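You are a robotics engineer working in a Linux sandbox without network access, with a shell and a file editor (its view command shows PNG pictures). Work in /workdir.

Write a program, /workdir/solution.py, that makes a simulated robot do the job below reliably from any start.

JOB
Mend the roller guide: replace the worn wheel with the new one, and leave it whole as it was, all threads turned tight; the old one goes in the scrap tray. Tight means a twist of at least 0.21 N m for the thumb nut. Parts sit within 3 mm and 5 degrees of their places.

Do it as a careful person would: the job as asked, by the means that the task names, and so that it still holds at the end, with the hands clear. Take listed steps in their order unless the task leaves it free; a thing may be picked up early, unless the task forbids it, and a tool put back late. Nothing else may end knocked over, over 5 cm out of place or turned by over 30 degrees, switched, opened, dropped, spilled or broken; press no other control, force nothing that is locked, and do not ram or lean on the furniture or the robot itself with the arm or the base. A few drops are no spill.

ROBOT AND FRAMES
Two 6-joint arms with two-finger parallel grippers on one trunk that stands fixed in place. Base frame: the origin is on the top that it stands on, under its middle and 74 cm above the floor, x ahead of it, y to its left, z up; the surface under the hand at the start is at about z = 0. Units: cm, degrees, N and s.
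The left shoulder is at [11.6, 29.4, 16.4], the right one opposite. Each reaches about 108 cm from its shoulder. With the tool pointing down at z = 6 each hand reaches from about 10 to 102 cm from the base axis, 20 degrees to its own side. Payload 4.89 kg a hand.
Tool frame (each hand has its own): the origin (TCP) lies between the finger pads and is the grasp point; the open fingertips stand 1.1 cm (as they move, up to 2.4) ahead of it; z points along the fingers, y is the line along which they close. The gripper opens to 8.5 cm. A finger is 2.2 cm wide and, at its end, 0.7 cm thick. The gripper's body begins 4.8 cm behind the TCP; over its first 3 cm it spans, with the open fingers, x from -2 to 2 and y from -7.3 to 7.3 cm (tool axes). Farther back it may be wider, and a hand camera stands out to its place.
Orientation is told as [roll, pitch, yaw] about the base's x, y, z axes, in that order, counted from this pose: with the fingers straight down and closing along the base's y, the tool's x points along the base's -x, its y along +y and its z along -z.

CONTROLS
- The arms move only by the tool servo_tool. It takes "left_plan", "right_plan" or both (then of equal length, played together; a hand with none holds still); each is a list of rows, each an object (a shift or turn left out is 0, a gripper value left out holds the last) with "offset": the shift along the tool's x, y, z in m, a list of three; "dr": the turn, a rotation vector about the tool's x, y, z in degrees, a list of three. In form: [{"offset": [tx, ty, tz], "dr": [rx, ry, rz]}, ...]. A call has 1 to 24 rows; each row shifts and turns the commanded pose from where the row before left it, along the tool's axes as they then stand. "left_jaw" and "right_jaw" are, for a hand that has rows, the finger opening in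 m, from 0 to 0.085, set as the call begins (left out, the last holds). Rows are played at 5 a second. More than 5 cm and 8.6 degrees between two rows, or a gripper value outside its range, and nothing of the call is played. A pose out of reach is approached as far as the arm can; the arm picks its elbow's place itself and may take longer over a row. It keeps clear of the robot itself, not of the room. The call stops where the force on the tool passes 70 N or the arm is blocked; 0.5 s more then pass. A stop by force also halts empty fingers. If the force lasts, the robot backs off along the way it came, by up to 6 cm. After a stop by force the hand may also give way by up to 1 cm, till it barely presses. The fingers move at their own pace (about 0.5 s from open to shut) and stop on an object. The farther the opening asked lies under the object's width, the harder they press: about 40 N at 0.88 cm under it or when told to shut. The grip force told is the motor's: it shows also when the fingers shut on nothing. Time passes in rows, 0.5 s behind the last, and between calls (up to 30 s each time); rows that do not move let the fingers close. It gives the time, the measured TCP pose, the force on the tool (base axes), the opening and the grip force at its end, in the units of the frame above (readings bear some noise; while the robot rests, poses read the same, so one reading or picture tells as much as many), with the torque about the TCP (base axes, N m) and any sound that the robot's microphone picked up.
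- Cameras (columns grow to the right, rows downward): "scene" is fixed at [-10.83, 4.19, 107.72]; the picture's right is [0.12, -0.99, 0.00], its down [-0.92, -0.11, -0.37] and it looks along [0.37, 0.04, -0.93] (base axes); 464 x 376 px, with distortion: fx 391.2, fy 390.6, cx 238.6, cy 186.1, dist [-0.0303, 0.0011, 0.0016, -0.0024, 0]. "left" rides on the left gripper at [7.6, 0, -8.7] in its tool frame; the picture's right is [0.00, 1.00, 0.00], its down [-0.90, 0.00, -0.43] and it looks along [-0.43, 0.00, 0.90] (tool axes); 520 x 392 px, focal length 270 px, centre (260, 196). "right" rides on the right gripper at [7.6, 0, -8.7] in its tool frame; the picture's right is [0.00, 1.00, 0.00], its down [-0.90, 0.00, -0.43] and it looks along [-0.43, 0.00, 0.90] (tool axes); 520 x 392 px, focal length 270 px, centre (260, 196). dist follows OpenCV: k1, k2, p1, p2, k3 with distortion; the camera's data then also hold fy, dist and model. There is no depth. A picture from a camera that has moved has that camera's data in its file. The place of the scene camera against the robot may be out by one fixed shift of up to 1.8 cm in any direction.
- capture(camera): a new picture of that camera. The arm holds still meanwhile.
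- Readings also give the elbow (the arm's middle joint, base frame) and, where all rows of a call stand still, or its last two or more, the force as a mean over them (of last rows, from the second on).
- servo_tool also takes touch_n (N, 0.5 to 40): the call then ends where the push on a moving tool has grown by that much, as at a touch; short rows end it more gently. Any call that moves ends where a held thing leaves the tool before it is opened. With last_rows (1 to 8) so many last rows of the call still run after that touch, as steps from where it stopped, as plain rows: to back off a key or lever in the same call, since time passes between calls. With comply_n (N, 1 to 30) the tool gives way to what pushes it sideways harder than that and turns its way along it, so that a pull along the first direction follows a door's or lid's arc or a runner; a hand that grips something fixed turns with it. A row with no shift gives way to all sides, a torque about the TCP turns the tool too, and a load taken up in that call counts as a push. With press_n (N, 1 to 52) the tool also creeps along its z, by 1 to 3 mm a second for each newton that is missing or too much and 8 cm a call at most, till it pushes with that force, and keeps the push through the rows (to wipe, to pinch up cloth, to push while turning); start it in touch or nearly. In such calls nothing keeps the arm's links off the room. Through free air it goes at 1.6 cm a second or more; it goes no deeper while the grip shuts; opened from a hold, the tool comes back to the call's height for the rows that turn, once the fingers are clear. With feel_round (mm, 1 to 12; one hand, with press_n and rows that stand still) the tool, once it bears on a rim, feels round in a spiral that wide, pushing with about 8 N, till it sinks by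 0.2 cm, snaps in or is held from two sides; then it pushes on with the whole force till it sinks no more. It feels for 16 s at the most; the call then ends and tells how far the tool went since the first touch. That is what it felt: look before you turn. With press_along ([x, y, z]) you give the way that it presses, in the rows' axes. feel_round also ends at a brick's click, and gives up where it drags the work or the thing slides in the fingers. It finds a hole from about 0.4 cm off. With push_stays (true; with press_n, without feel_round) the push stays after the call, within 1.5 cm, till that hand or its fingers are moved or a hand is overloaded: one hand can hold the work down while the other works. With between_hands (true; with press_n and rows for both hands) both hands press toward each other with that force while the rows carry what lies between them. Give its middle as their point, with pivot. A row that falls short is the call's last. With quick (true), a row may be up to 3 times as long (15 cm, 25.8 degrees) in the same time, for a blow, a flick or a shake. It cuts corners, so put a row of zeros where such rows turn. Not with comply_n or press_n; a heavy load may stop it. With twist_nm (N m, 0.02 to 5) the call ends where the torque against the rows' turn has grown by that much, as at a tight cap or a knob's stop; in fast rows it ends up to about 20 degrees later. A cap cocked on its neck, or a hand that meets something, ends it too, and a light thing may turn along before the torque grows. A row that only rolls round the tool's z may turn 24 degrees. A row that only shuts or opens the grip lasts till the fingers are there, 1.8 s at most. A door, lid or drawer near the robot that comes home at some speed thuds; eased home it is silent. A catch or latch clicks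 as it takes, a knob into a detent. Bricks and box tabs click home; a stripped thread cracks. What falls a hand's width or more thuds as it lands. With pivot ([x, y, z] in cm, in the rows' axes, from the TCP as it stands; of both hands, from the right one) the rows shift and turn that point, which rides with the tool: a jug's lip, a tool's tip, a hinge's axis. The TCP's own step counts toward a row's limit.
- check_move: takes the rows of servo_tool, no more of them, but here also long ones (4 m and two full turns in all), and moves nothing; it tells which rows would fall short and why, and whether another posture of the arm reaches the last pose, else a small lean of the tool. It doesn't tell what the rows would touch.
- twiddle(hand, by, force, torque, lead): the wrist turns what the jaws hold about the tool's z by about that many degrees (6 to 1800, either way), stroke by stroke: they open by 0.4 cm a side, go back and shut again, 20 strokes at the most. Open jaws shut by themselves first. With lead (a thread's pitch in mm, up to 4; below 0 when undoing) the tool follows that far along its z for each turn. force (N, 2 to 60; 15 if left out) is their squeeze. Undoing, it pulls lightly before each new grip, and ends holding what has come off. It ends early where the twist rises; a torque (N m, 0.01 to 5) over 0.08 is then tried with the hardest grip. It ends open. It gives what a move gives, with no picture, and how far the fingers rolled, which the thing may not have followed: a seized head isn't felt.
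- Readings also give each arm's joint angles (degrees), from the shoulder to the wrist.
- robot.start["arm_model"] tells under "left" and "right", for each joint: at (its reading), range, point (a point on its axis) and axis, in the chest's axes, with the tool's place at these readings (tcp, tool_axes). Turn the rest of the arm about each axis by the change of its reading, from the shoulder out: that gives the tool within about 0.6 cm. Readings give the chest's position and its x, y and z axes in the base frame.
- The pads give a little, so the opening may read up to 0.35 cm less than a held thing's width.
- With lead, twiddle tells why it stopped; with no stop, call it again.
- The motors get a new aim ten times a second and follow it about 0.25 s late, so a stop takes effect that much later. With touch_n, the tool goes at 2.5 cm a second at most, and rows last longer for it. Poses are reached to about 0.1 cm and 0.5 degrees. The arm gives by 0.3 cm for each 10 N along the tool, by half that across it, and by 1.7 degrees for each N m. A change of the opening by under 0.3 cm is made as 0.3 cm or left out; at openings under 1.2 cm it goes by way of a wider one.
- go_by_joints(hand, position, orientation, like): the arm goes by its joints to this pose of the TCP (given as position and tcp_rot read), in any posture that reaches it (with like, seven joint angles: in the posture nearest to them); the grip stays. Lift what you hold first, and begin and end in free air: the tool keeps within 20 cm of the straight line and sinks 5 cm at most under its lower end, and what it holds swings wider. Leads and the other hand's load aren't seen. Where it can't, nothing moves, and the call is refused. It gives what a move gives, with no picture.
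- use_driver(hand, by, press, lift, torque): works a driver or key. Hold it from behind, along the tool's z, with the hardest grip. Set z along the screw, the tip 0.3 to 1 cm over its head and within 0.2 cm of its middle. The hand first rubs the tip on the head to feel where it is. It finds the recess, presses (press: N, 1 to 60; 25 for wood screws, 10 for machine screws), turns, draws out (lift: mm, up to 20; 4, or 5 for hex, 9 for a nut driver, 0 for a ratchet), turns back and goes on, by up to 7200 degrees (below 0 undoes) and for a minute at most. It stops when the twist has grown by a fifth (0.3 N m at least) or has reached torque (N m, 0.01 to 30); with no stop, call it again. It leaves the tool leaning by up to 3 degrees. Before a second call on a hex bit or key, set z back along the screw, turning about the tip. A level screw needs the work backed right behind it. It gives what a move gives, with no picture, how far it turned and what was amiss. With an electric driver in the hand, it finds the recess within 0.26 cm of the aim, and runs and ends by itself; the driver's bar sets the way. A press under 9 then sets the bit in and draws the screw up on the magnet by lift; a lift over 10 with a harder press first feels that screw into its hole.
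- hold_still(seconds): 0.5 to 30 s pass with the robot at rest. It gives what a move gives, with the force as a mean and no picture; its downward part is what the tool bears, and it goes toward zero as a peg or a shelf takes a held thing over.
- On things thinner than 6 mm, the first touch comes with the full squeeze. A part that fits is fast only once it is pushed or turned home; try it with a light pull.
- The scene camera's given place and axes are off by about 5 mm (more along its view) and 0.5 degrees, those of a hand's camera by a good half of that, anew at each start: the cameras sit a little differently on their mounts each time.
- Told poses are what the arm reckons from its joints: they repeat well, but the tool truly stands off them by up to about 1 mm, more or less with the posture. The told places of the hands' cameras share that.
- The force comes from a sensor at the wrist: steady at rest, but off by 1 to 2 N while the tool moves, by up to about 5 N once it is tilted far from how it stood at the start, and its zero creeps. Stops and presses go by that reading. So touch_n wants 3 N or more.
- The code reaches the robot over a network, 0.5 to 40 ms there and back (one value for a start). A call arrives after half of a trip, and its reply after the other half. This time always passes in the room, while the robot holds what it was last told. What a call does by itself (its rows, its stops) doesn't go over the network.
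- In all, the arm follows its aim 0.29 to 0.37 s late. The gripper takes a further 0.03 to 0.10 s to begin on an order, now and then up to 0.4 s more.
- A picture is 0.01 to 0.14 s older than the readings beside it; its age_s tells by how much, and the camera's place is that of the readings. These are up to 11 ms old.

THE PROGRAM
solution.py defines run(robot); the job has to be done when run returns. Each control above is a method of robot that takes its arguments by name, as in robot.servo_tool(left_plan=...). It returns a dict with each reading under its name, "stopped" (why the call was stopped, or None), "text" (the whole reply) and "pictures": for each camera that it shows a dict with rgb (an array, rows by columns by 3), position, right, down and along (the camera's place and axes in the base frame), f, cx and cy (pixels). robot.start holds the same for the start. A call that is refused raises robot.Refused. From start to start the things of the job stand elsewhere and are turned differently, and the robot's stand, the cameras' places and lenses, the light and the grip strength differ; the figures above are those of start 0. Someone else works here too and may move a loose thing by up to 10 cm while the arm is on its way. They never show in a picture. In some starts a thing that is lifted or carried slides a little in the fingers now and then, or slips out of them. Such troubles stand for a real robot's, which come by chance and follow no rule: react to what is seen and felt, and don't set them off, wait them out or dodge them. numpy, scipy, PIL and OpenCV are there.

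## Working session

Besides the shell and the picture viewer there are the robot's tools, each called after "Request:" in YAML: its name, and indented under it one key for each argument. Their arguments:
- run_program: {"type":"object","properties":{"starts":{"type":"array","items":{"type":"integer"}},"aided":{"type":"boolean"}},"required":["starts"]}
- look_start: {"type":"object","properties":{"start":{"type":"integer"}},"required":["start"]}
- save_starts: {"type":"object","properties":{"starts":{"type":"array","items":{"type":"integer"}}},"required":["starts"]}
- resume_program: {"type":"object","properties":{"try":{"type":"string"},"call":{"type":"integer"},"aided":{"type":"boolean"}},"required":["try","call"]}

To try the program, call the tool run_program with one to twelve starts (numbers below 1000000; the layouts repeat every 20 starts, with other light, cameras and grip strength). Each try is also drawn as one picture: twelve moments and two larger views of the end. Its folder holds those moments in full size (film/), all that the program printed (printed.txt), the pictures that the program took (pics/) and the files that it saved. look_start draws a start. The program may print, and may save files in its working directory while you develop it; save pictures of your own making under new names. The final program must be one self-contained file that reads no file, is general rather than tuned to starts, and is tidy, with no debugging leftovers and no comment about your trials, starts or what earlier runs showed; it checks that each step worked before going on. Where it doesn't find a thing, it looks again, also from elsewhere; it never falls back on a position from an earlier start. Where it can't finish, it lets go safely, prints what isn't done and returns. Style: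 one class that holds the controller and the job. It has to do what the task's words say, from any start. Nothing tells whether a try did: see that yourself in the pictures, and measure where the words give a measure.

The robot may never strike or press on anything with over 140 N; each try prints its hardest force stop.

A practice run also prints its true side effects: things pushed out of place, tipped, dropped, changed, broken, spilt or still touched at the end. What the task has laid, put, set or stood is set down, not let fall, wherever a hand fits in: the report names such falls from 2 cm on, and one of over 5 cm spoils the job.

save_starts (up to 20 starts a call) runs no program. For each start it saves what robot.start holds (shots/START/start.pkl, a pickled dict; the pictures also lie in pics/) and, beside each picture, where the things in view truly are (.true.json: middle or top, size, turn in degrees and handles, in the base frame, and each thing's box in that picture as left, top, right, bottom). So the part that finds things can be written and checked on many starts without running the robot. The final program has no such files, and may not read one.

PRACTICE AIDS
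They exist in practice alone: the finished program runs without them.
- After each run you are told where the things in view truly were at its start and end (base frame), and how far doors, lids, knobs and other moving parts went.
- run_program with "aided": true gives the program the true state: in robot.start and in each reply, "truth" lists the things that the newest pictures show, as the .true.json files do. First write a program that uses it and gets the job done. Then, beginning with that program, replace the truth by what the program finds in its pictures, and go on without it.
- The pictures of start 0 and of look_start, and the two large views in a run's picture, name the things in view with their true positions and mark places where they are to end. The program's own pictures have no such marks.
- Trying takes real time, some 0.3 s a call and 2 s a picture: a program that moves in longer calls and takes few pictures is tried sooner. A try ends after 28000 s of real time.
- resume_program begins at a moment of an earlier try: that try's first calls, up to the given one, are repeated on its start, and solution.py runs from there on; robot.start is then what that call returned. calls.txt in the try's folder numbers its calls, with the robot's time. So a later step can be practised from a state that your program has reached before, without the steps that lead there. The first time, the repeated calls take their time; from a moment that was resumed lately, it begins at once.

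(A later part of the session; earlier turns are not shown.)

View /workdir/dev/s0.png

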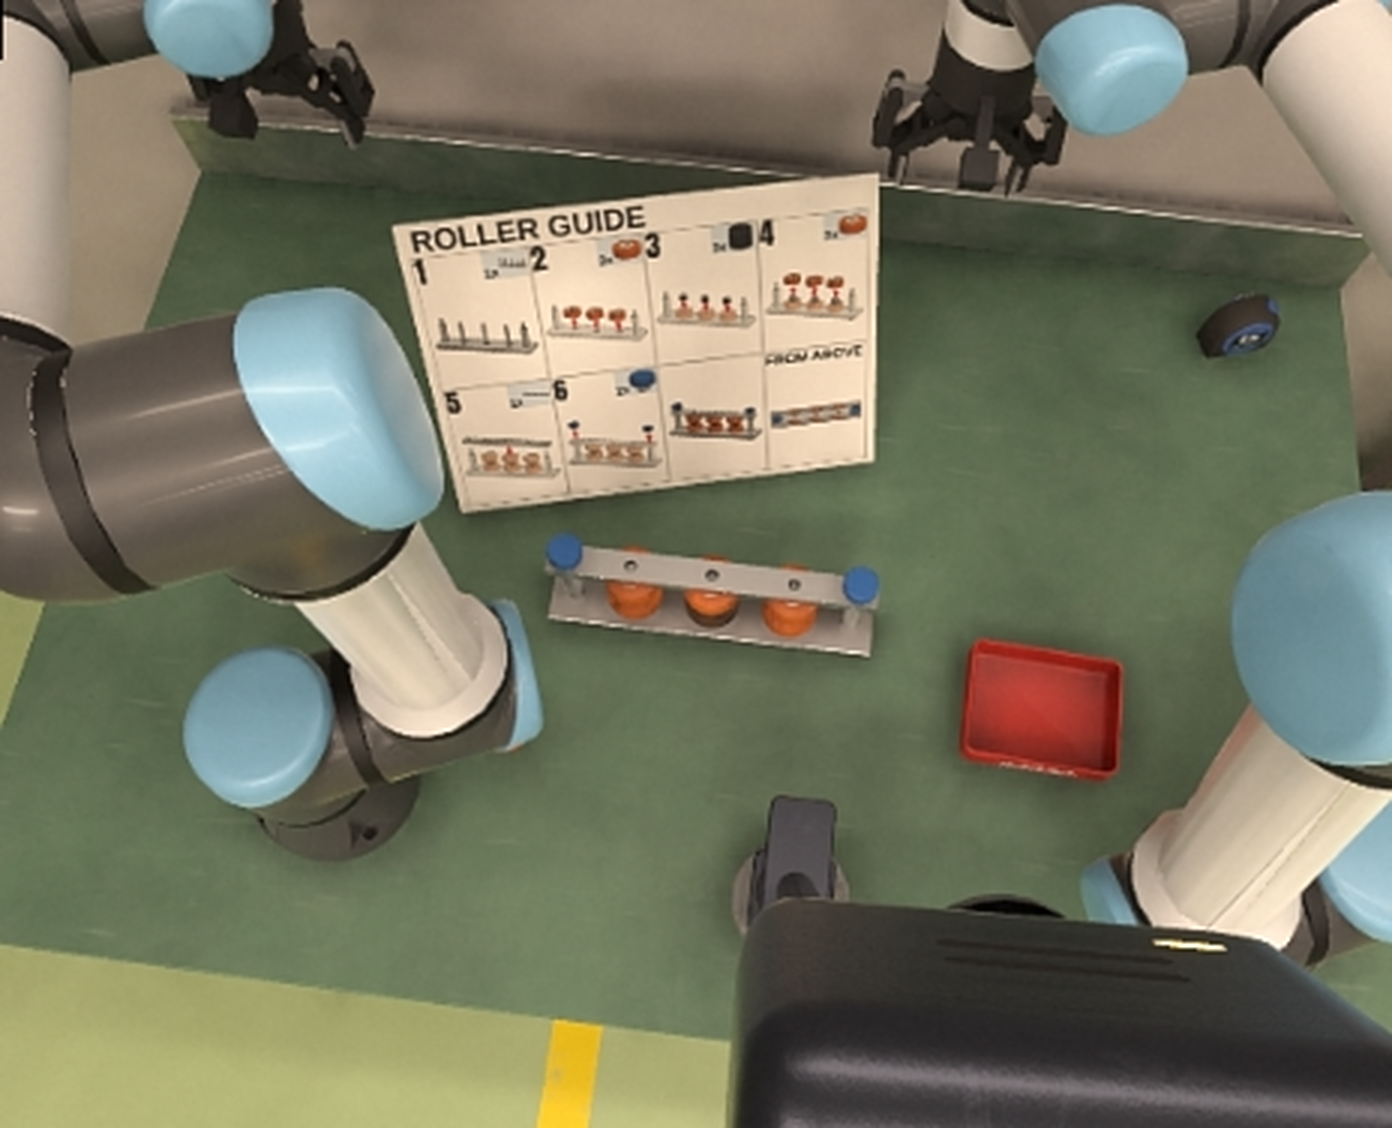

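View /workdir/dev/all0.png

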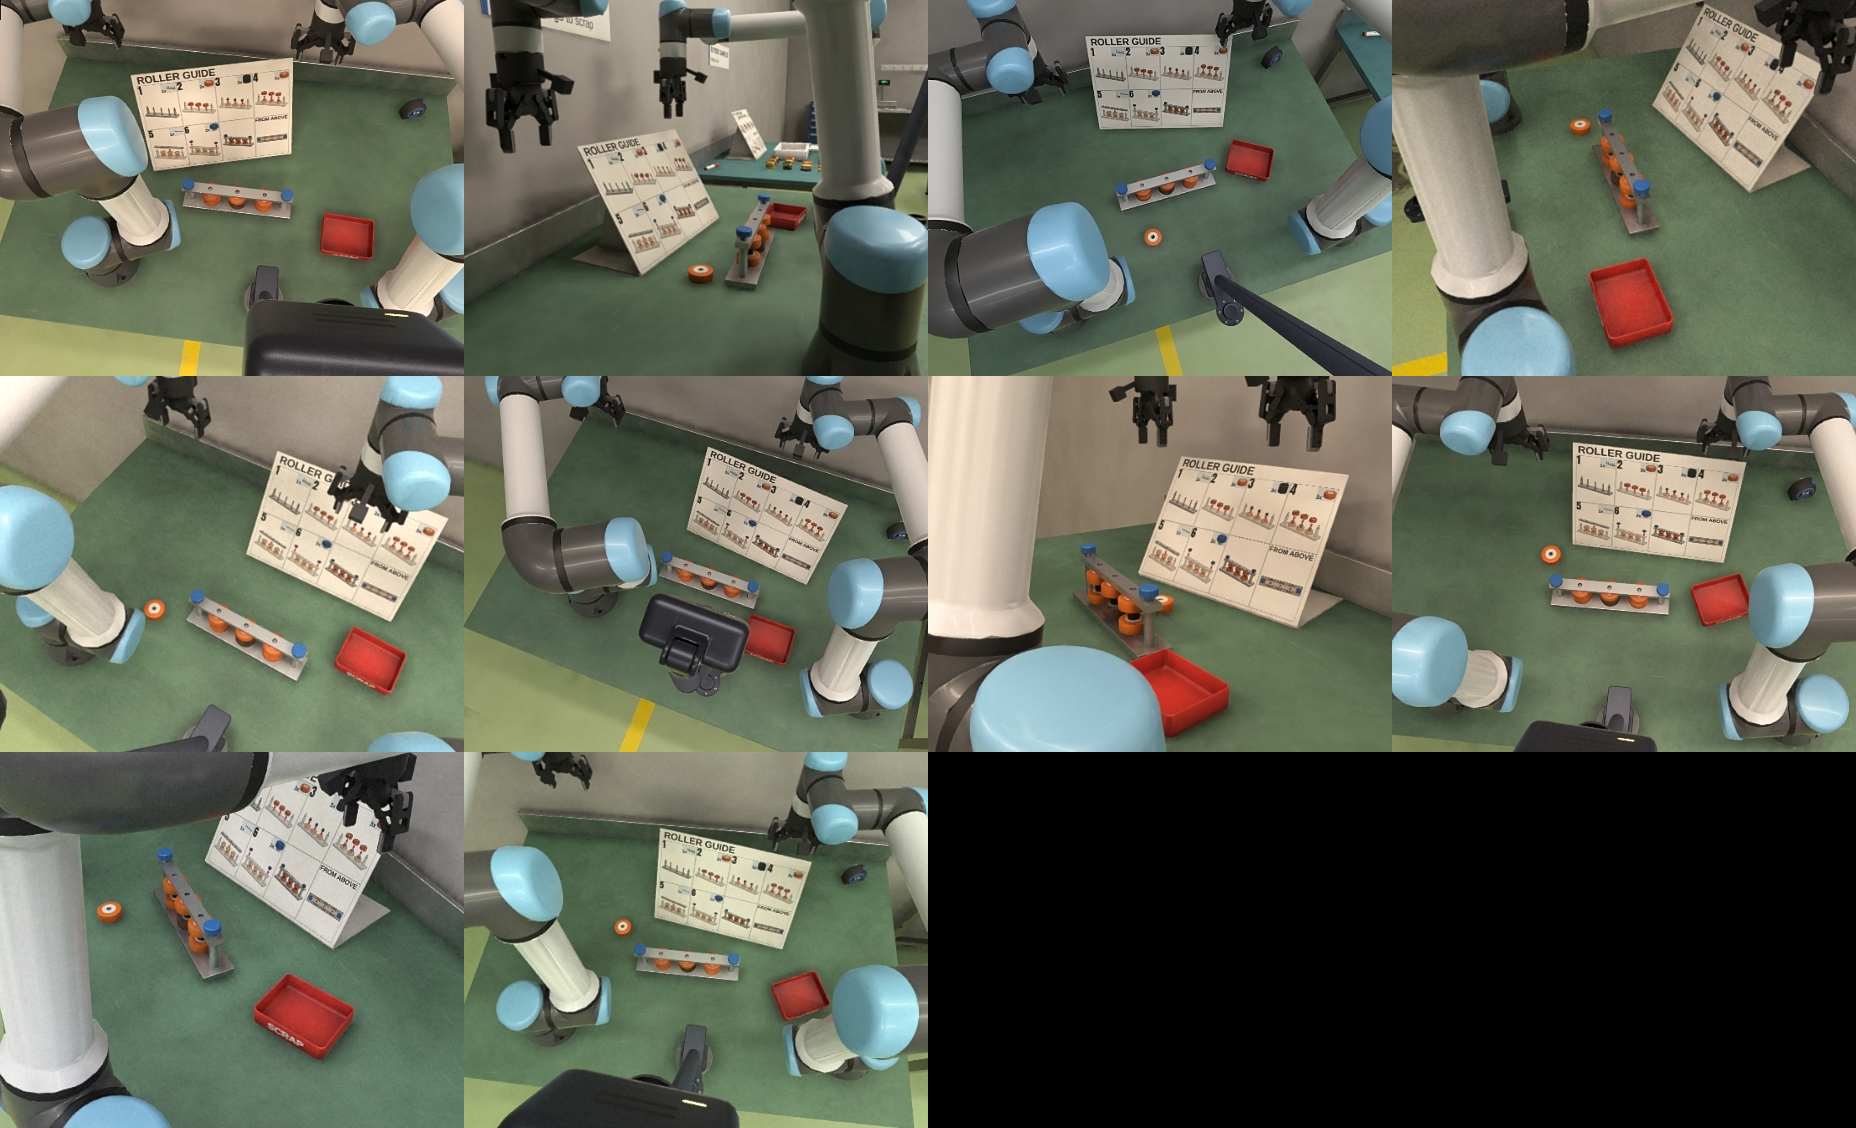

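View /workdir/dev/all1.png

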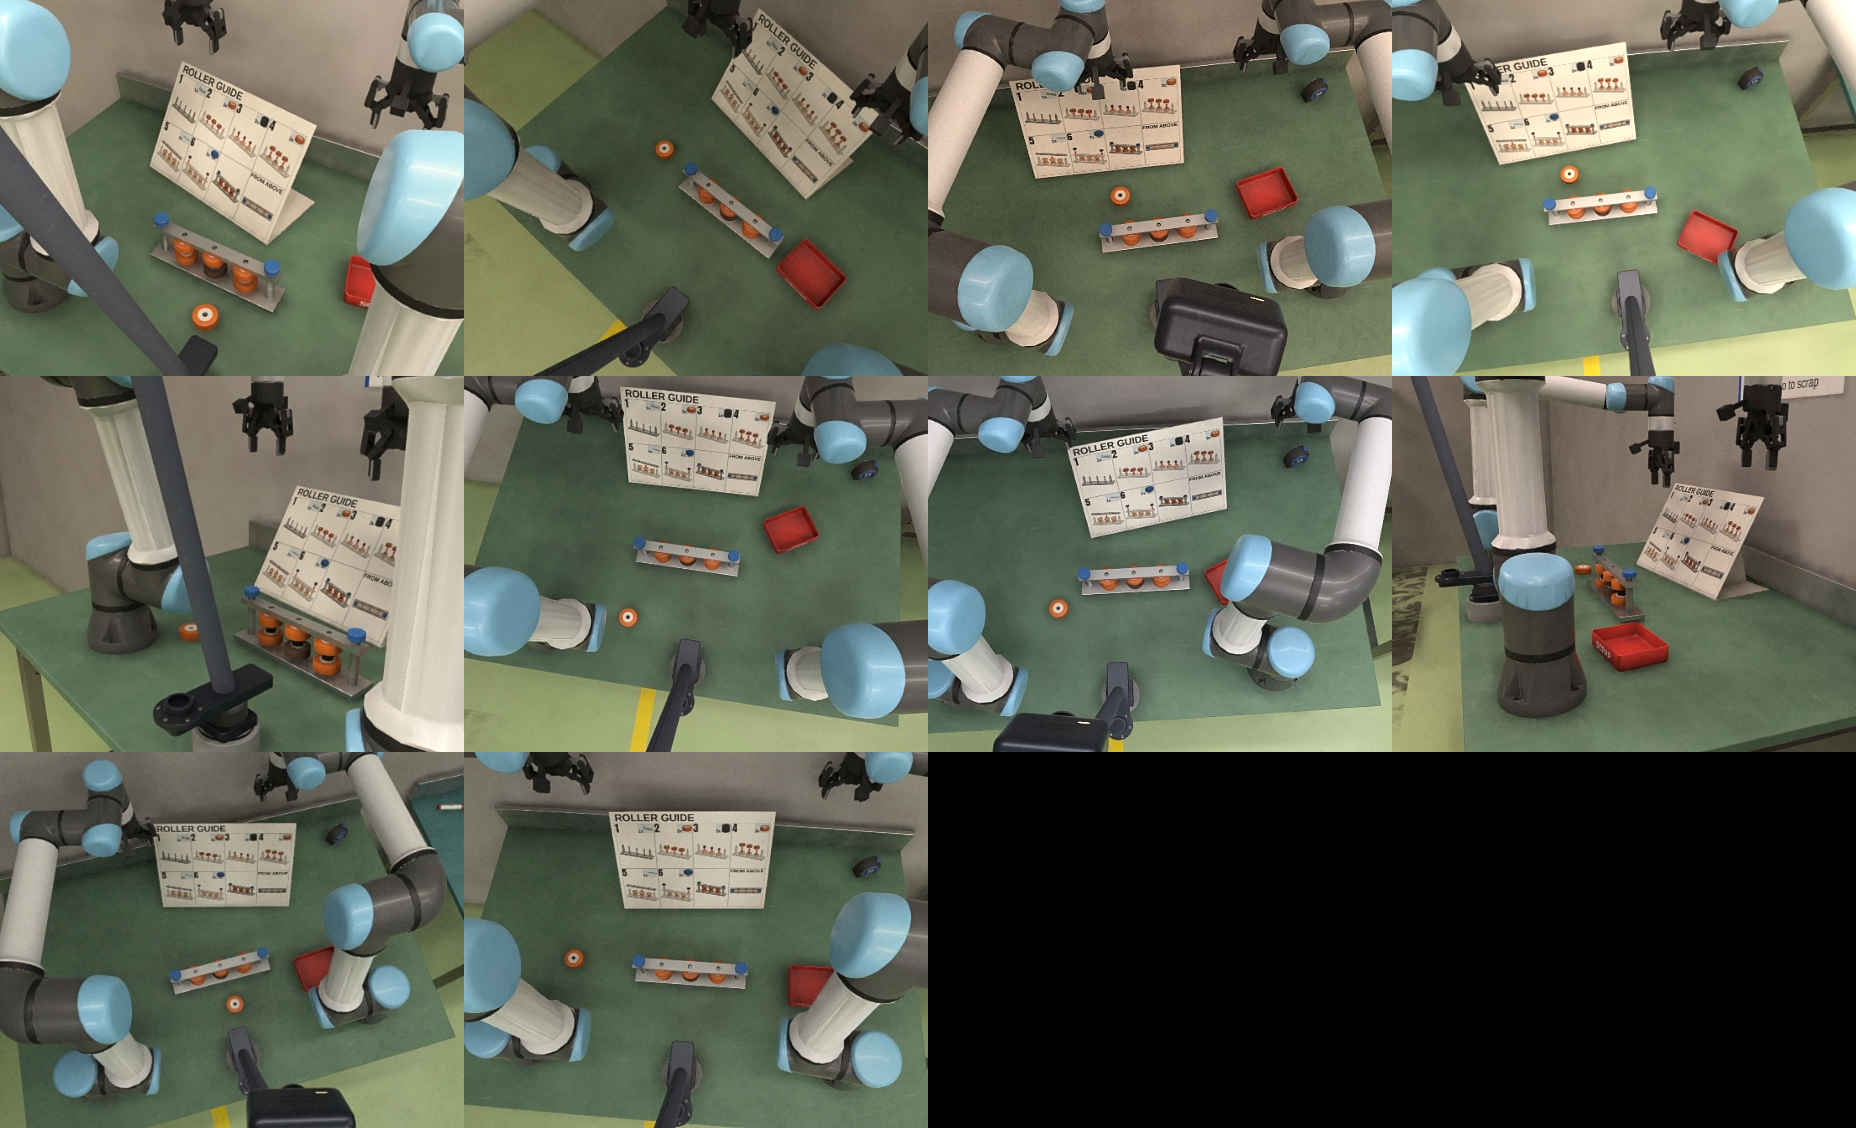

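```bash
cd /workdir && python3 -c "
import json,pickle
for s in range(20):
    d=pickle.load(open(f'shots/{s}/start.pkl','rb'))
    print('==',s,d['left_position'],d['right_position'],d['left_tcp_rot'],d['right_tcp_rot'],d['chest position'],d['pictures']['scene']['position'])
    seen=set()
    for c in ['scene','left','right']:
      for t in json.load(open(f'shots/{s}/pics/000_{c}.true.json'))['things']:
        k=(t['name'],tuple(t.get('centre',t.get('top'))))
        if k in seen: continue
        seen.add(k)
        print('   ',c,t['name'],k[1],t['size'],t['yaw'],t.get('tilt'))
"
```

```text
== 0 [56.29, 49.55, 28.13] [55.68, -6.57, 31.06] [0.0, 0.0, 0.0] [0.0, 0.0, 0.0] [0.0, 0.03, 16.42] [-10.83   4.19 107.72]
    scene wheel (26.5, 17.4, 3.0) [5.2, 5.2, 2.2] -90.0 0
    scene wheel (26.5, 17.4, 7.0) [5.2, 5.2, 2.2] -90.0 0
    scene wheel (26.5, 10.0, 7.0) [5.2, 5.2, 2.2] -90.0 0
    scene wheel (26.5, 2.6, 3.0) [5.2, 5.2, 2.2] -90.0 0
    scene wheel (26.5, 2.6, 7.0) [5.2, 5.2, 2.2] -90.0 0
    scene tie bar (26.5, 10.0, 8.8) [30.0, 2.8, 1.2] -90.0 0
    scene thumb nut (26.5, 23.2, 10.6) [3.1, 3.1, 2.4] -90.0 0
    scene thumb nut (26.5, -3.2, 10.6) [3.1, 3.1, 2.4] -90.0 0
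    scene worn wheel (26.5, 10.0, 3.0) [5.2, 5.2, 2.2] -90.0 0
    scene scrap (19.8, -21.6, 0.4) [13.4, 10.4] -93.0 None
    scene leaflet (48.3, 18.3, 13.3) [42.0, 19.3, 26.5] -75.0 0
    scene guide base (26.5, 10.0, 5.1) [31.0, 6.4, 10.2] -90.0 0
== 1 [62.68, 33.04, 28.99] [53.96, -15.33, 31.6] [0.0, 0.0, 0.0] [0.0, 0.0, 0.0] [0.03, 0.01, 16.41] [12.99 87.17 36.91]
    scene wheel (26.5, 12.4, 3.0) [5.2, 5.2, 2.2] -90.0 0
    scene black spacer (26.5, 12.4, 5.0) [2.2, 2.2, 1.8] -90.0 0
    scene wheel (26.5, 12.4, 7.0) [5.2, 5.2, 2.2] -90.0 0
    scene wheel (35.1, 19.1, 1.1) [5.2, 5.2, 2.2] 40.0 0
    scene wheel (26.5, 5.0, 7.0) [5.2, 5.2, 2.2] -90.0 0
    scene wheel (26.5, -2.4, 3.0) [5.2, 5.2, 2.2] -90.0 0
    scene wheel (26.5, -2.4, 7.0) [5.2, 5.2, 2.2] -90.0 0
    scene tie bar (26.5, 5.0, 8.8) [30.0, 2.8, 1.2] -90.0 0
    scene thumb nut (26.5, 18.2, 10.6) [3.1, 3.1, 2.4] -90.0 0
    scene thumb nut (26.5, -8.2, 10.6) [3.1, 3.1, 2.4] -90.0 0
    scene worn wheel (26.5, 5.0, 3.0) [5.2, 5.2, 2.2] -90.0 0
    scene leaflet (53.8, -0.2, 13.3) [42.0, 19.3, 26.5] -98.0 0
    scene tape measure (64.0, -47.0, 3.3) [7.2, 3.2, 6.7] -70.0 1
    scene scrap tray (22.5, -22.8, 1.8) [14.0, 11.0, 3.5] -102.0 0
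== 2 [55.49, 30.62, 28.08] [58.62, -24.33, 28.11] [0.0, 0.0, 0.0] [0.0, 0.0, 0.0] [0.01, -0.0, 16.4] [-1.64 15.4  99.3 ]
    scene wheel (31.5, 12.4, 3.0) [5.2, 5.2, 2.2] -90.0 0
    scene wheel (31.5, 12.4, 7.0) [5.2, 5.2, 2.2] -90.0 0
    scene wheel (17.6, 13.4, 1.1) [5.2, 5.2, 2.2] 179.0 0
    scene wheel (31.5, 5.0, 7.0) [5.2, 5.2, 2.2] -90.0 0
    scene wheel (31.5, -2.4, 3.0) [5.2, 5.2, 2.2] -90.0 0
    scene wheel (31.5, -2.4, 7.0) [5.2, 5.2, 2.2] -90.0 0
    scene tie bar (31.5, 5.0, 8.8) [30.0, 2.8, 1.2] -90.0 0
    scene thumb nut (31.5, 18.2, 10.6) [3.1, 3.1, 2.4] -90.0 0
    scene thumb nut (31.5, -8.2, 10.6) [3.1, 3.1, 2.4] -90.0 0
    scene worn wheel (31.5, 5.0, 3.0) [5.2, 5.2, 2.2] -90.0 0
    scene scrap (32.8, -23.5, 0.4) [13.4, 10.4] -122.0 None
    scene leaflet (62.5, -2.3, 13.3) [42.0, 19.3, 26.5] -105.0 0
    scene tape measure (69.0, -47.0, 3.3) [7.2, 3.2, 6.7] -70.0 1
    scene scrap tray (32.8, -23.5, 1.8) [14.0, 11.0, 3.5] -122.0 0
    scene guide base (31.5, 5.0, 5.1) [31.0, 6.4, 10.2] -90.0 0
== 3 [54.77, 26.71, 33.15] [52.91, -18.56, 36.27] [0.0, 0.0, 0.0] [0.0, 0.1, 0.0] [0.0, -0.01, 16.4] [  9.11 -67.84  67.45]
    scene wheel (31.5, 12.4, 3.0) [5.2, 5.2, 2.2] -90.0 0
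    scene wheel (31.5, 12.4, 7.0) [5.2, 5.2, 2.2] -90.0 0
    scene wheel (27.5, 29.7, 1.1) [5.2, 5.2, 2.2] -128.0 0
    scene wheel (31.5, 5.0, 7.0) [5.2, 5.2, 2.2] -90.0 0
    scene wheel (31.5, -2.4, 3.0) [5.2, 5.2, 2.2] -90.0 0
    scene wheel (31.5, -2.4, 7.0) [5.2, 5.2, 2.2] -90.0 0
    scene tie bar (31.5, 5.0, 8.8) [30.0, 2.8, 1.2] -90.0 0
    scene thumb nut (31.5, 18.2, 10.6) [3.1, 3.1, 2.4] -90.0 0
    scene thumb nut (31.5, -8.2, 10.6) [3.1, 3.1, 2.4] -90.0 0
    scene worn wheel (31.5, 5.0, 3.0) [5.2, 5.2, 2.2] -90.0 0
    scene scrap (23.6, -25.7, 0.4) [13.4, 10.4] -90.0 None
    scene leaflet (63.1, 16.5, 13.3) [42.0, 19.3, 26.5] -79.0 0
    scene guide base (31.5, 5.0, 5.1) [31.0, 6.4, 10.2] -90.0 0
== 4 [51.89, 36.65, 34.46] [46.75, -8.24, 36.08] [-0.1, 0.0, -0.1] [0.0, 0.0, 0.0] [-0.01, -0.01, 16.4] [ -8.02 -12.36 100.2 ]
    scene wheel (26.5, 12.4, 3.0) [5.2, 5.2, 2.2] -90.0 0
    scene wheel (26.5, 12.4, 7.0) [5.2, 5.2, 2.2] -90.0 0
    scene wheel (21.6, 28.9, 1.1) [5.2, 5.2, 2.2] 87.0 0
    scene wheel (26.5, 5.0, 7.0) [5.2, 5.2, 2.2] -90.0 0
    scene wheel (26.5, -2.4, 3.0) [5.2, 5.2, 2.2] -90.0 0
    scene wheel (26.5, -2.4, 7.0) [5.2, 5.2, 2.2] -90.0 0
    scene tie bar (26.5, 5.0, 8.8) [30.0, 2.8, 1.2] -90.0 0
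    scene thumb nut (26.5, 18.2, 10.6) [3.1, 3.1, 2.4] -90.0 0
    scene thumb nut (26.5, -8.2, 10.6) [3.1, 3.1, 2.4] -90.0 0
    scene worn wheel (26.5, 5.0, 3.0) [5.2, 5.2, 2.2] -90.0 0
    scene scrap (36.3, -23.5, 0.4) [13.4, 10.4] -91.0 None
    scene leaflet (58.5, -3.5, 13.3) [42.0, 19.3, 26.5] -89.0 0
    scene scrap tray (36.3, -23.5, 1.8) [14.0, 11.0, 3.5] -91.0 0
    scene guide base (26.5, 5.0, 5.1) [31.0, 6.4, 10.2] -90.0 0
== 5 [43.5, 48.92, 36.72] [56.02, -3.25, 30.96] [0.0, 0.0, -0.1] [-0.1, -0.1, 0.1] [-0.01, -0.01, 16.42] [-22.91  -4.3  131.23]
    scene wheel (21.5, 17.4, 3.0) [5.2, 5.2, 2.2] -90.0 0
    scene wheel (21.5, 17.4, 7.0) [5.2, 5.2, 2.2] -90.0 0
    scene wheel (21.5, 10.0, 7.0) [5.2, 5.2, 2.2] -90.0 0
    scene wheel (21.5, 2.6, 3.0) [5.2, 5.2, 2.2] -90.0 0
    scene wheel (21.5, 2.6, 7.0) [5.2, 5.2, 2.2] -90.0 0
    scene tie bar (21.5, 10.0, 8.8) [30.0, 2.8, 1.2] -90.0 0
    scene thumb nut (21.5, 23.2, 10.6) [3.1, 3.1, 2.4] -90.0 0
    scene thumb nut (21.5, -3.2, 10.6) [3.1, 3.1, 2.4] -90.0 0
    scene worn wheel (21.5, 10.0, 3.0) [5.2, 5.2, 2.2] -90.0 0
    scene scrap (10.6, -12.1, 0.4) [13.4, 10.4] -90.0 None
    scene leaflet (43.6, 1.3, 13.3) [42.0, 19.3, 26.5] -97.0 0
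== 6 [51.33, 33.19, 30.9] [55.65, -7.13, 33.45] [0.0, 0.0, 0.0] [0.0, 0.0, 0.0] [0.01, -0.0, 16.4] [ -1.51 -68.79  39.58]
    scene wheel (31.5, 17.4, 3.0) [5.2, 5.2, 2.2] -90.0 0
    scene black spacer (31.5, 17.4, 5.0) [2.2, 2.2, 1.8] -90.0 0
    scene wheel (31.5, 17.4, 7.0) [5.2, 5.2, 2.2] -90.0 0
    scene wheel (41.6, 11.6, 1.1) [5.2, 5.2, 2.2] -156.0 0
    scene black spacer (31.5, 10.0, 5.0) [2.2, 2.2, 1.8] -90.0 0
    scene wheel (31.5, 10.0, 7.0) [5.2, 5.2, 2.2] -90.0 0
    scene wheel (31.5, 2.6, 3.0) [5.2, 5.2, 2.2] -90.0 0
    scene black spacer (31.5, 2.6, 5.0) [2.2, 2.2, 1.8] -90.0 0
    scene wheel (31.5, 2.6, 7.0) [5.2, 5.2, 2.2] -90.0 0
    scene tie bar (31.5, 10.0, 8.8) [30.0, 2.8, 1.2] -90.0 0
    scene thumb nut (31.5, 23.2, 10.6) [3.1, 3.1, 2.4] -90.0 0
    scene thumb nut (31.5, -3.2, 10.6) [3.1, 3.1, 2.4] -90.0 0
    scene worn wheel (31.5, 10.0, 3.0) [5.2, 5.2, 2.2] -90.0 0
    scene scrap (27.5, -16.2, 0.4) [13.4, 10.4] -80.0 None
    scene leaflet (62.0, 14.5, 13.3) [42.0, 19.3, 26.5] -73.0 0
    scene guide base (31.5, 10.0, 5.1) [31.0, 6.4, 10.2] -90.0 0
== 7 [49.84, 25.77, 36.97] [61.82, -20.25, 27.82] [0.0, 0.0, 0.0] [0.0, 0.0, 0.0] [0.01, 0.01, 16.41] [-10.71  -3.97 125.18]
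    scene wheel (31.5, 12.4, 3.0) [5.2, 5.2, 2.2] -90.0 0
    scene wheel (31.5, 12.4, 7.0) [5.2, 5.2, 2.2] -90.0 0
    scene wheel (42.5, 22.4, 1.1) [5.2, 5.2, 2.2] 74.0 0
    scene wheel (31.5, 5.0, 7.0) [5.2, 5.2, 2.2] -90.0 0
    scene wheel (31.5, -2.4, 3.0) [5.2, 5.2, 2.2] -90.0 0
    scene wheel (31.5, -2.4, 7.0) [5.2, 5.2, 2.2] -90.0 0
    scene tie bar (31.5, 5.0, 8.8) [30.0, 2.8, 1.2] -90.0 0
    scene thumb nut (31.5, 18.2, 10.6) [3.1, 3.1, 2.4] -90.0 0
    scene thumb nut (31.5, -8.2, 10.6) [3.1, 3.1, 2.4] -90.0 0
    scene worn wheel (31.5, 5.0, 3.0) [5.2, 5.2, 2.2] -90.0 0
    scene scrap (33.4, -24.2, 0.4) [13.4, 10.4] -69.0 None
    scene leaflet (55.3, -4.2, 13.3) [42.0, 19.3, 26.5] -93.0 0
    scene tape measure (69.0, -47.0, 3.3) [7.2, 3.2, 6.7] -70.0 1
    scene scrap tray (33.4, -24.2, 1.8) [14.0, 11.0, 3.5] -69.0 0
    scene guide base (31.5, 5.0, 5.1) [31.0, 6.4, 10.2] -90.0 0
== 8 [48.09, 28.91, 36.15] [54.87, -11.8, 29.12] [0.0, 0.0, 0.0] [0.1, -0.1, 0.0] [-0.01, 0.0, 16.4] [  6.9  -67.12  68.  ]
    scene wheel (31.5, 17.4, 3.0) [5.2, 5.2, 2.2] -90.0 0
    scene wheel (31.5, 17.4, 7.0) [5.2, 5.2, 2.2] -90.0 0
    scene wheel (17.4, 21.6, 1.1) [5.2, 5.2, 2.2] 40.0 0
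    scene wheel (31.5, 10.0, 7.0) [5.2, 5.2, 2.2] -90.0 0
    scene wheel (31.5, 2.6, 3.0) [5.2, 5.2, 2.2] -90.0 0
    scene wheel (31.5, 2.6, 7.0) [5.2, 5.2, 2.2] -90.0 0
    scene tie bar (31.5, 10.0, 8.8) [30.0, 2.8, 1.2] -90.0 0
    scene thumb nut (31.5, 23.2, 10.6) [3.1, 3.1, 2.4] -90.0 0
    scene thumb nut (31.5, -3.2, 10.6) [3.1, 3.1, 2.4] -90.0 0
    scene worn wheel (31.5, 10.0, 3.0) [5.2, 5.2, 2.2] -90.0 0
    scene scrap (40.6, -21.0, 0.4) [13.4, 10.4] -63.0 None
    scene scrap tray (40.6, -21.0, 1.8) [14.0, 11.0, 3.5] -63.0 0
    scene leaflet (58.8, 15.0, 13.3) [42.0, 19.3, 26.5] -74.0 0
    scene guide base (31.5, 10.0, 5.1) [31.0, 6.4, 10.2] -90.0 0
    scene tape measure (69.0, -42.0, 3.3) [7.2, 3.2, 6.7] -70.0 1
== 9 [65.11, 41.48, 31.77] [52.17, -20.58, 29.24] [0.0, 0.0, 0.0] [0.0, 0.0, 0.2] [0.0, -0.01, 16.39] [ -7.85  -3.42 107.38]
    scene wheel (26.5, 12.4, 3.0) [5.2, 5.2, 2.2] -90.0 0
    scene wheel (26.5, 12.4, 7.0) [5.2, 5.2, 2.2] -90.0 0
    scene wheel (37.0, 27.0, 1.1) [5.2, 5.2, 2.2] 0.0 0
    scene wheel (26.5, 5.0, 7.0) [5.2, 5.2, 2.2] -90.0 0
    scene wheel (26.5, -2.4, 3.0) [5.2, 5.2, 2.2] -90.0 0
    scene wheel (26.5, -2.4, 7.0) [5.2, 5.2, 2.2] -90.0 0
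    scene tie bar (26.5, 5.0, 8.8) [30.0, 2.8, 1.2] -90.0 0
    scene thumb nut (26.5, 18.2, 10.6) [3.1, 3.1, 2.4] -90.0 0
    scene thumb nut (26.5, -8.2, 10.6) [3.1, 3.1, 2.4] -90.0 0
    scene worn wheel (26.5, 5.0, 3.0) [5.2, 5.2, 2.2] -90.0 0
    scene scrap (20.5, -28.8, 0.4) [13.4, 10.4] -66.0 None
    scene leaflet (48.1, -4.4, 13.3) [42.0, 19.3, 26.5] -99.0 0
    scene tape measure (64.0, -47.0, 3.3) [7.2, 3.2, 6.7] -70.0 1
    scene scrap tray (20.5, -28.8, 1.8) [14.0, 11.0, 3.5] -66.0 0
== 10 [56.86, 32.12, 36.27] [53.77, -16.19, 31.84] [0.0, 0.0, 0.0] [0.0, 0.0, 0.0] [-0.01, 0.01, 16.4] [-26.81 -25.29  85.75]
    scene wheel (26.5, 17.4, 3.0) [5.2, 5.2, 2.2] -90.0 0
    scene wheel (26.5, 17.4, 7.0) [5.2, 5.2, 2.2] -90.0 0
    scene wheel (15.8, 6.0, 1.1) [5.2, 5.2, 2.2] -38.0 0
    scene wheel (26.5, 10.0, 7.0) [5.2, 5.2, 2.2] -90.0 0
    scene wheel (26.5, 2.6, 3.0) [5.2, 5.2, 2.2] -90.0 0
    scene wheel (26.5, 2.6, 7.0) [5.2, 5.2, 2.2] -90.0 0
    scene tie bar (26.5, 10.0, 8.8) [30.0, 2.8, 1.2] -90.0 0
    scene thumb nut (26.5, 23.2, 10.6) [3.1, 3.1, 2.4] -90.0 0
    scene thumb nut (26.5, -3.2, 10.6) [3.1, 3.1, 2.4] -90.0 0
    scene worn wheel (26.5, 10.0, 3.0) [5.2, 5.2, 2.2] -90.0 0
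    scene scrap (39.9, -22.7, 0.4) [13.4, 10.4] -78.0 None
    scene leaflet (53.5, 22.2, 13.3) [42.0, 19.3, 26.5] -103.0 0
    scene scrap tray (39.9, -22.7, 1.8) [14.0, 11.0, 3.5] -78.0 0
    scene tape measure (64.0, -42.0, 3.3) [7.2, 3.2, 6.7] -70.0 1
== 11 [50.04, 25.4, 35.06] [55.11, -10.84, 33.49] [0.0, 0.0, 0.0] [0.0, -0.1, 0.1] [-0.0, -0.02, 16.41] [  4.21 -10.27  94.62]
    scene wheel (31.5, 12.4, 3.0) [5.2, 5.2, 2.2] -90.0 0
    scene wheel (31.5, 12.4, 7.0) [5.2, 5.2, 2.2] -90.0 0
    scene wheel (34.4, 31.1, 1.1) [5.2, 5.2, 2.2] 79.0 0
    scene wheel (31.5, 5.0, 7.0) [5.2, 5.2, 2.2] -90.0 0
    scene wheel (31.5, -2.4, 3.0) [5.2, 5.2, 2.2] -90.0 0
    scene wheel (31.5, -2.4, 7.0) [5.2, 5.2, 2.2] -90.0 0
    scene tie bar (31.5, 5.0, 8.8) [30.0, 2.8, 1.2] -90.0 0
    scene thumb nut (31.5, 18.2, 10.6) [3.1, 3.1, 2.4] -90.0 0
    scene thumb nut (31.5, -8.2, 10.6) [3.1, 3.1, 2.4] -90.0 0
    scene worn wheel (31.5, 5.0, 3.0) [5.2, 5.2, 2.2] -90.0 0
    scene scrap (32.0, -20.8, 0.4) [13.4, 10.4] -97.0 None
    scene leaflet (62.1, 9.9, 13.3) [42.0, 19.3, 26.5] -102.0 0
    scene scrap tray (32.0, -20.8, 1.8) [14.0, 11.0, 3.5] -97.0 0
    scene guide base (31.5, 5.0, 5.1) [31.0, 6.4, 10.2] -90.0 0
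== 12 [46.51, 9.44, 36.2] [48.68, -27.93, 34.78] [0.1, 0.0, 0.1] [0.0, -0.1, 0.0] [0.02, 0.0, 16.41] [-16.81   3.09 129.58]
    scene wheel (21.5, 7.4, 3.0) [5.2, 5.2, 2.2] -90.0 0
    scene wheel (21.5, 7.4, 7.0) [5.2, 5.2, 2.2] -90.0 0
    scene wheel (33.5, 9.1, 1.1) [5.2, 5.2, 2.2] -22.0 0
    scene wheel (21.5, 0.0, 7.0) [5.2, 5.2, 2.2] -90.0 0
    scene wheel (21.5, -7.4, 3.0) [5.2, 5.2, 2.2] -90.0 0
    scene wheel (21.5, -7.4, 7.0) [5.2, 5.2, 2.2] -90.0 0
    scene tie bar (21.5, 0.0, 8.8) [30.0, 2.8, 1.2] -90.0 0
    scene thumb nut (21.5, 13.2, 10.6) [3.1, 3.1, 2.4] -90.0 0
    scene thumb nut (21.5, -13.2, 10.6) [3.1, 3.1, 2.4] -90.0 0
    scene worn wheel (21.5, 0.0, 3.0) [5.2, 5.2, 2.2] -90.0 0
    scene scrap (28.8, -30.8, 0.4) [13.4, 10.4] -78.0 None
    scene leaflet (51.6, 11.1, 13.3) [42.0, 19.3, 26.5] -91.0 0
    scene scrap tray (28.8, -30.8, 1.8) [14.0, 11.0, 3.5] -78.0 0
    scene tape measure (59.0, -52.0, 3.3) [7.2, 3.2, 6.7] -70.0 1
    scene guide base (21.5, 0.0, 5.1) [31.0, 6.4, 10.2] -90.0 0
== 13 [47.63, 29.68, 32.66] [52.52, -19.76, 35.83] [0.0, 0.1, 0.0] [0.0, 0.0, 0.0] [-0.0, -0.0, 16.41] [ -2.12   2.17 101.23]
    scene wheel (26.5, 12.4, 3.0) [5.2, 5.2, 2.2] -90.0 0
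    scene wheel (26.5, 12.4, 7.0) [5.2, 5.2, 2.2] -90.0 0
    scene wheel (37.9, 13.7, 1.1) [5.2, 5.2, 2.2] -136.0 0
    scene wheel (26.5, 5.0, 7.0) [5.2, 5.2, 2.2] -90.0 0
    scene wheel (26.5, -2.4, 3.0) [5.2, 5.2, 2.2] -90.0 0
    scene wheel (26.5, -2.4, 7.0) [5.2, 5.2, 2.2] -90.0 0
    scene tie bar (26.5, 5.0, 8.8) [30.0, 2.8, 1.2] -90.0 0
    scene thumb nut (26.5, 18.2, 10.6) [3.1, 3.1, 2.4] -90.0 0
    scene thumb nut (26.5, -8.2, 10.6) [3.1, 3.1, 2.4] -90.0 0
    scene worn wheel (26.5, 5.0, 3.0) [5.2, 5.2, 2.2] -90.0 0
    scene scrap (14.3, -23.2, 0.4) [13.4, 10.4] -123.0 None
    scene leaflet (55.4, 14.5, 13.3) [42.0, 19.3, 26.5] -85.0 0
    scene tape measure (64.0, -47.0, 3.3) [7.2, 3.2, 6.7] -70.0 1
    scene guide base (26.5, 5.0, 5.1) [31.0, 6.4, 10.2] -90.0 0
== 14 [45.27, 38.76, 37.76] [38.76, -0.64, 36.56] [0.0, 0.0, -0.1] [0.0, -0.1, 0.1] [-0.0, 0.0, 16.39] [-40.59 -47.87  50.58]
    scene wheel (26.5, 17.4, 3.0) [5.2, 5.2, 2.2] -90.0 0
    scene black spacer (26.5, 17.4, 5.0) [2.2, 2.2, 1.8] -90.0 0
    scene wheel (26.5, 17.4, 7.0) [5.2, 5.2, 2.2] -90.0 0
    scene wheel (17.5, 32.6, 1.1) [5.2, 5.2, 2.2] -85.0 0
    scene black spacer (26.5, 10.0, 5.0) [2.2, 2.2, 1.8] -90.0 0
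    scene wheel (26.5, 10.0, 7.0) [5.2, 5.2, 2.2] -90.0 0
    scene wheel (26.5, 2.6, 3.0) [5.2, 5.2, 2.2] -90.0 0
    scene black spacer (26.5, 2.6, 5.0) [2.2, 2.2, 1.8] -90.0 0
    scene wheel (26.5, 2.6, 7.0) [5.2, 5.2, 2.2] -90.0 0
    scene tie bar (26.5, 10.0, 8.8) [30.0, 2.8, 1.2] -90.0 0
    scene thumb nut (26.5, 23.2, 10.6) [3.1, 3.1, 2.4] -90.0 0
    scene thumb nut (26.5, -3.2, 10.6) [3.1, 3.1, 2.4] -90.0 0
    scene worn wheel (26.5, 10.0, 3.0) [5.2, 5.2, 2.2] -90.0 0
    scene scrap (30.1, -16.0, 0.4) [13.4, 10.4] -86.0 None
    scene leaflet (54.6, 22.5, 13.3) [42.0, 19.3, 26.5] -94.0 0
    scene guide base (26.5, 10.0, 5.1) [31.0, 6.4, 10.2] -90.0 0
== 15 [53.33, 29.65, 31.99] [52.92, -18.66, 31.54] [0.0, 0.0, 0.0] [0.0, 0.0, 0.0] [-0.0, 0.02, 16.39] [  0.73  -4.62 107.74]
    scene wheel (31.5, 12.4, 3.0) [5.2, 5.2, 2.2] -90.0 0
    scene wheel (31.5, 12.4, 7.0) [5.2, 5.2, 2.2] -90.0 0
    scene wheel (11.5, 19.2, 1.1) [5.2, 5.2, 2.2] 51.0 0
    scene wheel (31.5, 5.0, 7.0) [5.2, 5.2, 2.2] -90.0 0
    scene wheel (31.5, -2.4, 3.0) [5.2, 5.2, 2.2] -90.0 0
    scene wheel (31.5, -2.4, 7.0) [5.2, 5.2, 2.2] -90.0 0
    scene tie bar (31.5, 5.0, 8.8) [30.0, 2.8, 1.2] -90.0 0
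    scene thumb nut (31.5, 18.2, 10.6) [3.1, 3.1, 2.4] -90.0 0
    scene thumb nut (31.5, -8.2, 10.6) [3.1, 3.1, 2.4] -90.0 0
    scene worn wheel (31.5, 5.0, 3.0) [5.2, 5.2, 2.2] -90.0 0
    scene scrap (45.2, -24.8, 0.4) [13.4, 10.4] -60.0 None
    scene scrap tray (45.2, -24.8, 1.8) [14.0, 11.0, 3.5] -60.0 0
    scene leaflet (64.8, 7.5, 13.3) [42.0, 19.3, 26.5] -88.0 0
    scene tape measure (69.0, -47.0, 3.3) [7.2, 3.2, 6.7] -70.0 1
    scene guide base (31.5, 5.0, 5.1) [31.0, 6.4, 10.2] -90.0 0
== 16 [57.89, 13.43, 32.97] [59.39, -47.85, 35.4] [0.0, 0.0, 0.0] [0.0, 0.0, 0.0] [-0.0, 0.01, 16.38] [ -9.87 -11.06 138.01]
    scene wheel (31.5, 2.4, 3.0) [5.2, 5.2, 2.2] -90.0 0
    scene wheel (31.5, 2.4, 7.0) [5.2, 5.2, 2.2] -90.0 0
    scene wheel (24.7, 16.9, 1.1) [5.2, 5.2, 2.2] -94.0 0
    scene wheel (31.5, -5.0, 7.0) [5.2, 5.2, 2.2] -90.0 0
    scene wheel (31.5, -12.4, 3.0) [5.2, 5.2, 2.2] -90.0 0
    scene wheel (31.5, -12.4, 7.0) [5.2, 5.2, 2.2] -90.0 0
    scene tie bar (31.5, -5.0, 8.8) [30.0, 2.8, 1.2] -90.0 0
    scene thumb nut (31.5, 8.2, 10.6) [3.1, 3.1, 2.4] -90.0 0
    scene thumb nut (31.5, -18.2, 10.6) [3.1, 3.1, 2.4] -90.0 0
    scene worn wheel (31.5, -5.0, 3.0) [5.2, 5.2, 2.2] -90.0 0
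    scene tape measure (69.0, -57.0, 3.3) [7.2, 3.2, 6.7] -70.0 1
    scene leaflet (59.2, -11.3, 13.3) [42.0, 19.3, 26.5] -80.0 0
    scene guide base (31.5, -5.0, 5.1) [31.0, 6.4, 10.2] -90.0 0
== 17 [52.54, 19.64, 28.47] [54.07, -29.21, 37.11] [0.0, 0.1, 0.1] [0.0, 0.0, 0.0] [0.01, -0.01, 16.38] [  -5.07 -117.73   42.82]
    scene wheel (31.5, 7.4, 3.0) [5.2, 5.2, 2.2] -90.0 0
    scene wheel (31.5, 7.4, 7.0) [5.2, 5.2, 2.2] -90.0 0
    scene wheel (30.5, 28.4, 1.1) [5.2, 5.2, 2.2] -68.0 0
    scene wheel (31.5, 0.0, 7.0) [5.2, 5.2, 2.2] -90.0 0
    scene wheel (31.5, -7.4, 3.0) [5.2, 5.2, 2.2] -90.0 0
    scene black spacer (31.5, -7.4, 5.0) [2.2, 2.2, 1.8] -90.0 0
    scene wheel (31.5, -7.4, 7.0) [5.2, 5.2, 2.2] -90.0 0
    scene tie bar (31.5, 0.0, 8.8) [30.0, 2.8, 1.2] -90.0 0
    scene thumb nut (31.5, 13.2, 10.6) [3.1, 3.1, 2.4] -90.0 0
    scene thumb nut (31.5, -13.2, 10.6) [3.1, 3.1, 2.4] -90.0 0
    scene worn wheel (31.5, 0.0, 3.0) [5.2, 5.2, 2.2] -90.0 0
    scene scrap (25.1, -31.6, 0.4) [13.4, 10.4] -83.0 None
    scene leaflet (62.7, 13.3, 13.3) [42.0, 19.3, 26.5] -80.0 0
    scene guide base (31.5, 0.0, 5.1) [31.0, 6.4, 10.2] -90.0 0
    scene tape measure (69.0, -52.0, 3.3) [7.2, 3.2, 6.7] -70.0 1
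== 18 [59.55, 15.37, 30.79] [65.36, -28.27, 30.75] [0.0, 0.0, 0.0] [-0.1, 0.0, 0.0] [-0.01, -0.01, 16.39] [ -8.73   3.32 132.39]
    scene wheel (26.5, 7.4, 3.0) [5.2, 5.2, 2.2] -90.0 0
    scene wheel (26.5, 7.4, 7.0) [5.2, 5.2, 2.2] -90.0 0
    scene wheel (15.5, -1.7, 1.1) [5.2, 5.2, 2.2] 96.0 0
    scene wheel (26.5, 0.0, 7.0) [5.2, 5.2, 2.2] -90.0 0
    scene wheel (26.5, -7.4, 3.0) [5.2, 5.2, 2.2] -90.0 0
    scene wheel (26.5, -7.4, 7.0) [5.2, 5.2, 2.2] -90.0 0
    scene tie bar (26.5, 0.0, 8.8) [30.0, 2.8, 1.2] -90.0 0
    scene thumb nut (26.5, 13.2, 10.6) [3.1, 3.1, 2.4] -90.0 0
    scene thumb nut (26.5, -13.2, 10.6) [3.1, 3.1, 2.4] -90.0 0
    scene worn wheel (26.5, 0.0, 3.0) [5.2, 5.2, 2.2] -90.0 0
    scene scrap (19.4, -30.4, 0.4) [13.4, 10.4] -86.0 None
    scene leaflet (57.5, -9.9, 13.3) [42.0, 19.3, 26.5] -105.0 0
    scene tape measure (64.0, -52.0, 3.3) [7.2, 3.2, 6.7] -70.0 1
== 19 [60.49, 31.04, 34.31] [67.98, -35.63, 29.2] [0.0, 0.0, 0.1] [0.0, -0.2, -0.2] [-0.03, -0.0, 16.4] [  0.31  -4.56 104.16]
    scene wheel (26.5, 7.4, 3.0) [5.2, 5.2, 2.2] -90.0 0
    scene wheel (26.5, 7.4, 7.0) [5.2, 5.2, 2.2] -90.0 0
    scene wheel (28.5, 33.6, 1.1) [5.2, 5.2, 2.2] -45.0 0
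    scene wheel (26.5, 0.0, 7.0) [5.2, 5.2, 2.2] -90.0 0
    scene wheel (26.5, -7.4, 3.0) [5.2, 5.2, 2.2] -90.0 0
    scene wheel (26.5, -7.4, 7.0) [5.2, 5.2, 2.2] -90.0 0
    scene tie bar (26.5, 0.0, 8.8) [30.0, 2.8, 1.2] -90.0 0
    scene thumb nut (26.5, 13.2, 10.6) [3.1, 3.1, 2.4] -90.0 0
    scene thumb nut (26.5, -13.2, 10.6) [3.1, 3.1, 2.4] -90.0 0
    scene worn wheel (26.5, 0.0, 3.0) [5.2, 5.2, 2.2] -90.0 0
    scene scrap (25.1, -34.4, 0.4) [13.4, 10.4] -90.0 None
    scene tape measure (64.0, -52.0, 3.3) [7.2, 3.2, 6.7] -70.0 1
    scene leaflet (56.6, 1.5, 13.3) [42.0, 19.3, 26.5] -86.0 0
```

```bash
cd /workdir && cat > solution.py <<'EOF'
import numpy as np
from scipy.spatial.transform import Rotation as Rot
R0=np.diag([-1.,1,-1])
def rot(rpy): return Rot.from_euler('xyz',rpy,degrees=True).as_matrix()@R0
class J:
    def __init__(s,robot):
        s.r=robot; s.st=robot.start
    def pose(s,h): return np.array(s.st[h+'_position']),rot(s.st[h+'_tcp_rot'])
    def rows(s,h,p,R):
        p0,Ra=s.pose(h); p=np.array(p,float)
        rv=Rot.from_matrix(Ra.T@R).as_rotvec(degrees=True)
        n=int(max(1,np.ceil(np.linalg.norm(p-p0)/4.),np.ceil(np.linalg.norm(rv)/8)))
        out=[];Rc=Ra
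        for i in range(n):
            out.append({'offset':list(Rc.T@(p-p0)/n/100),'dr':list(rv/n)})
            Rc=Rc@Rot.from_rotvec(rv/n,degrees=True).as_matrix()
        return out
    def move(s,h,p,R,**k):
        rows=s.rows(h,p,R)
        print('CHECK',s.r.check_move(**{h+'_plan':rows[:24]}))
        while rows:
            s.st=s.r.servo_tool(**{h+'_plan':rows[:24]},**k); rows=rows[24:]
        print(s.st['text'],list(s.st['pictures']))
def run(robot):
    j=J(robot)
    print([m for m in dir(robot) if not m.startswith('_')])
    j.move('right',[54,-15,38],rot([0,0,0]))
    j.move('right',[30,-15,34],rot([0,0,0]))
    j.move('right',[30,5,34],rot([0,0,0]))
    r=robot.capture(camera='right'); print({k:v for k,v in r.items() if k!='pictures'})
    j.move('right',[26.5,5,20],rot([0,0,0]))
    robot.capture(camera='right')
    j.move('right',[26.5,5,15],rot([0,0,0]))
    robot.capture(camera='right')
    j.move('right',[26.5,5,20],rot([0,0,90]))
    robot.capture(camera='right')
    j.move('right',[26.5,5,15],rot([0,0,90]))
    robot.capture(camera='right')
    j.move('right',[26.5,-8.2,15],rot([0,0,90]))
    robot.capture(camera='right')
    j.move('right',[26.5,-8.2,22],rot([0,0,0]))
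    j.move('right',[32,-8.2,28],rot([0,-25,0]))
    robot.capture(camera='right')
    j.move('right',[30,-8.2,28],rot([0,0,0]))
    j.move('left',[62,33,38],rot([0,0,0]))
    j.move('left',[35,25,38],rot([0,0,0]))
    j.move('right',[30,-25,28],rot([0,0,0]))
    robot.capture(camera='right')
    j.move('left',[35.1,19.1,15],rot([0,0,0]))
    robot.capture(camera='left')
    j.move('left',[35.1,19.1,7],rot([0,0,-90]))
    robot.capture(camera='left')
EOF
```

```text
(no output)
```

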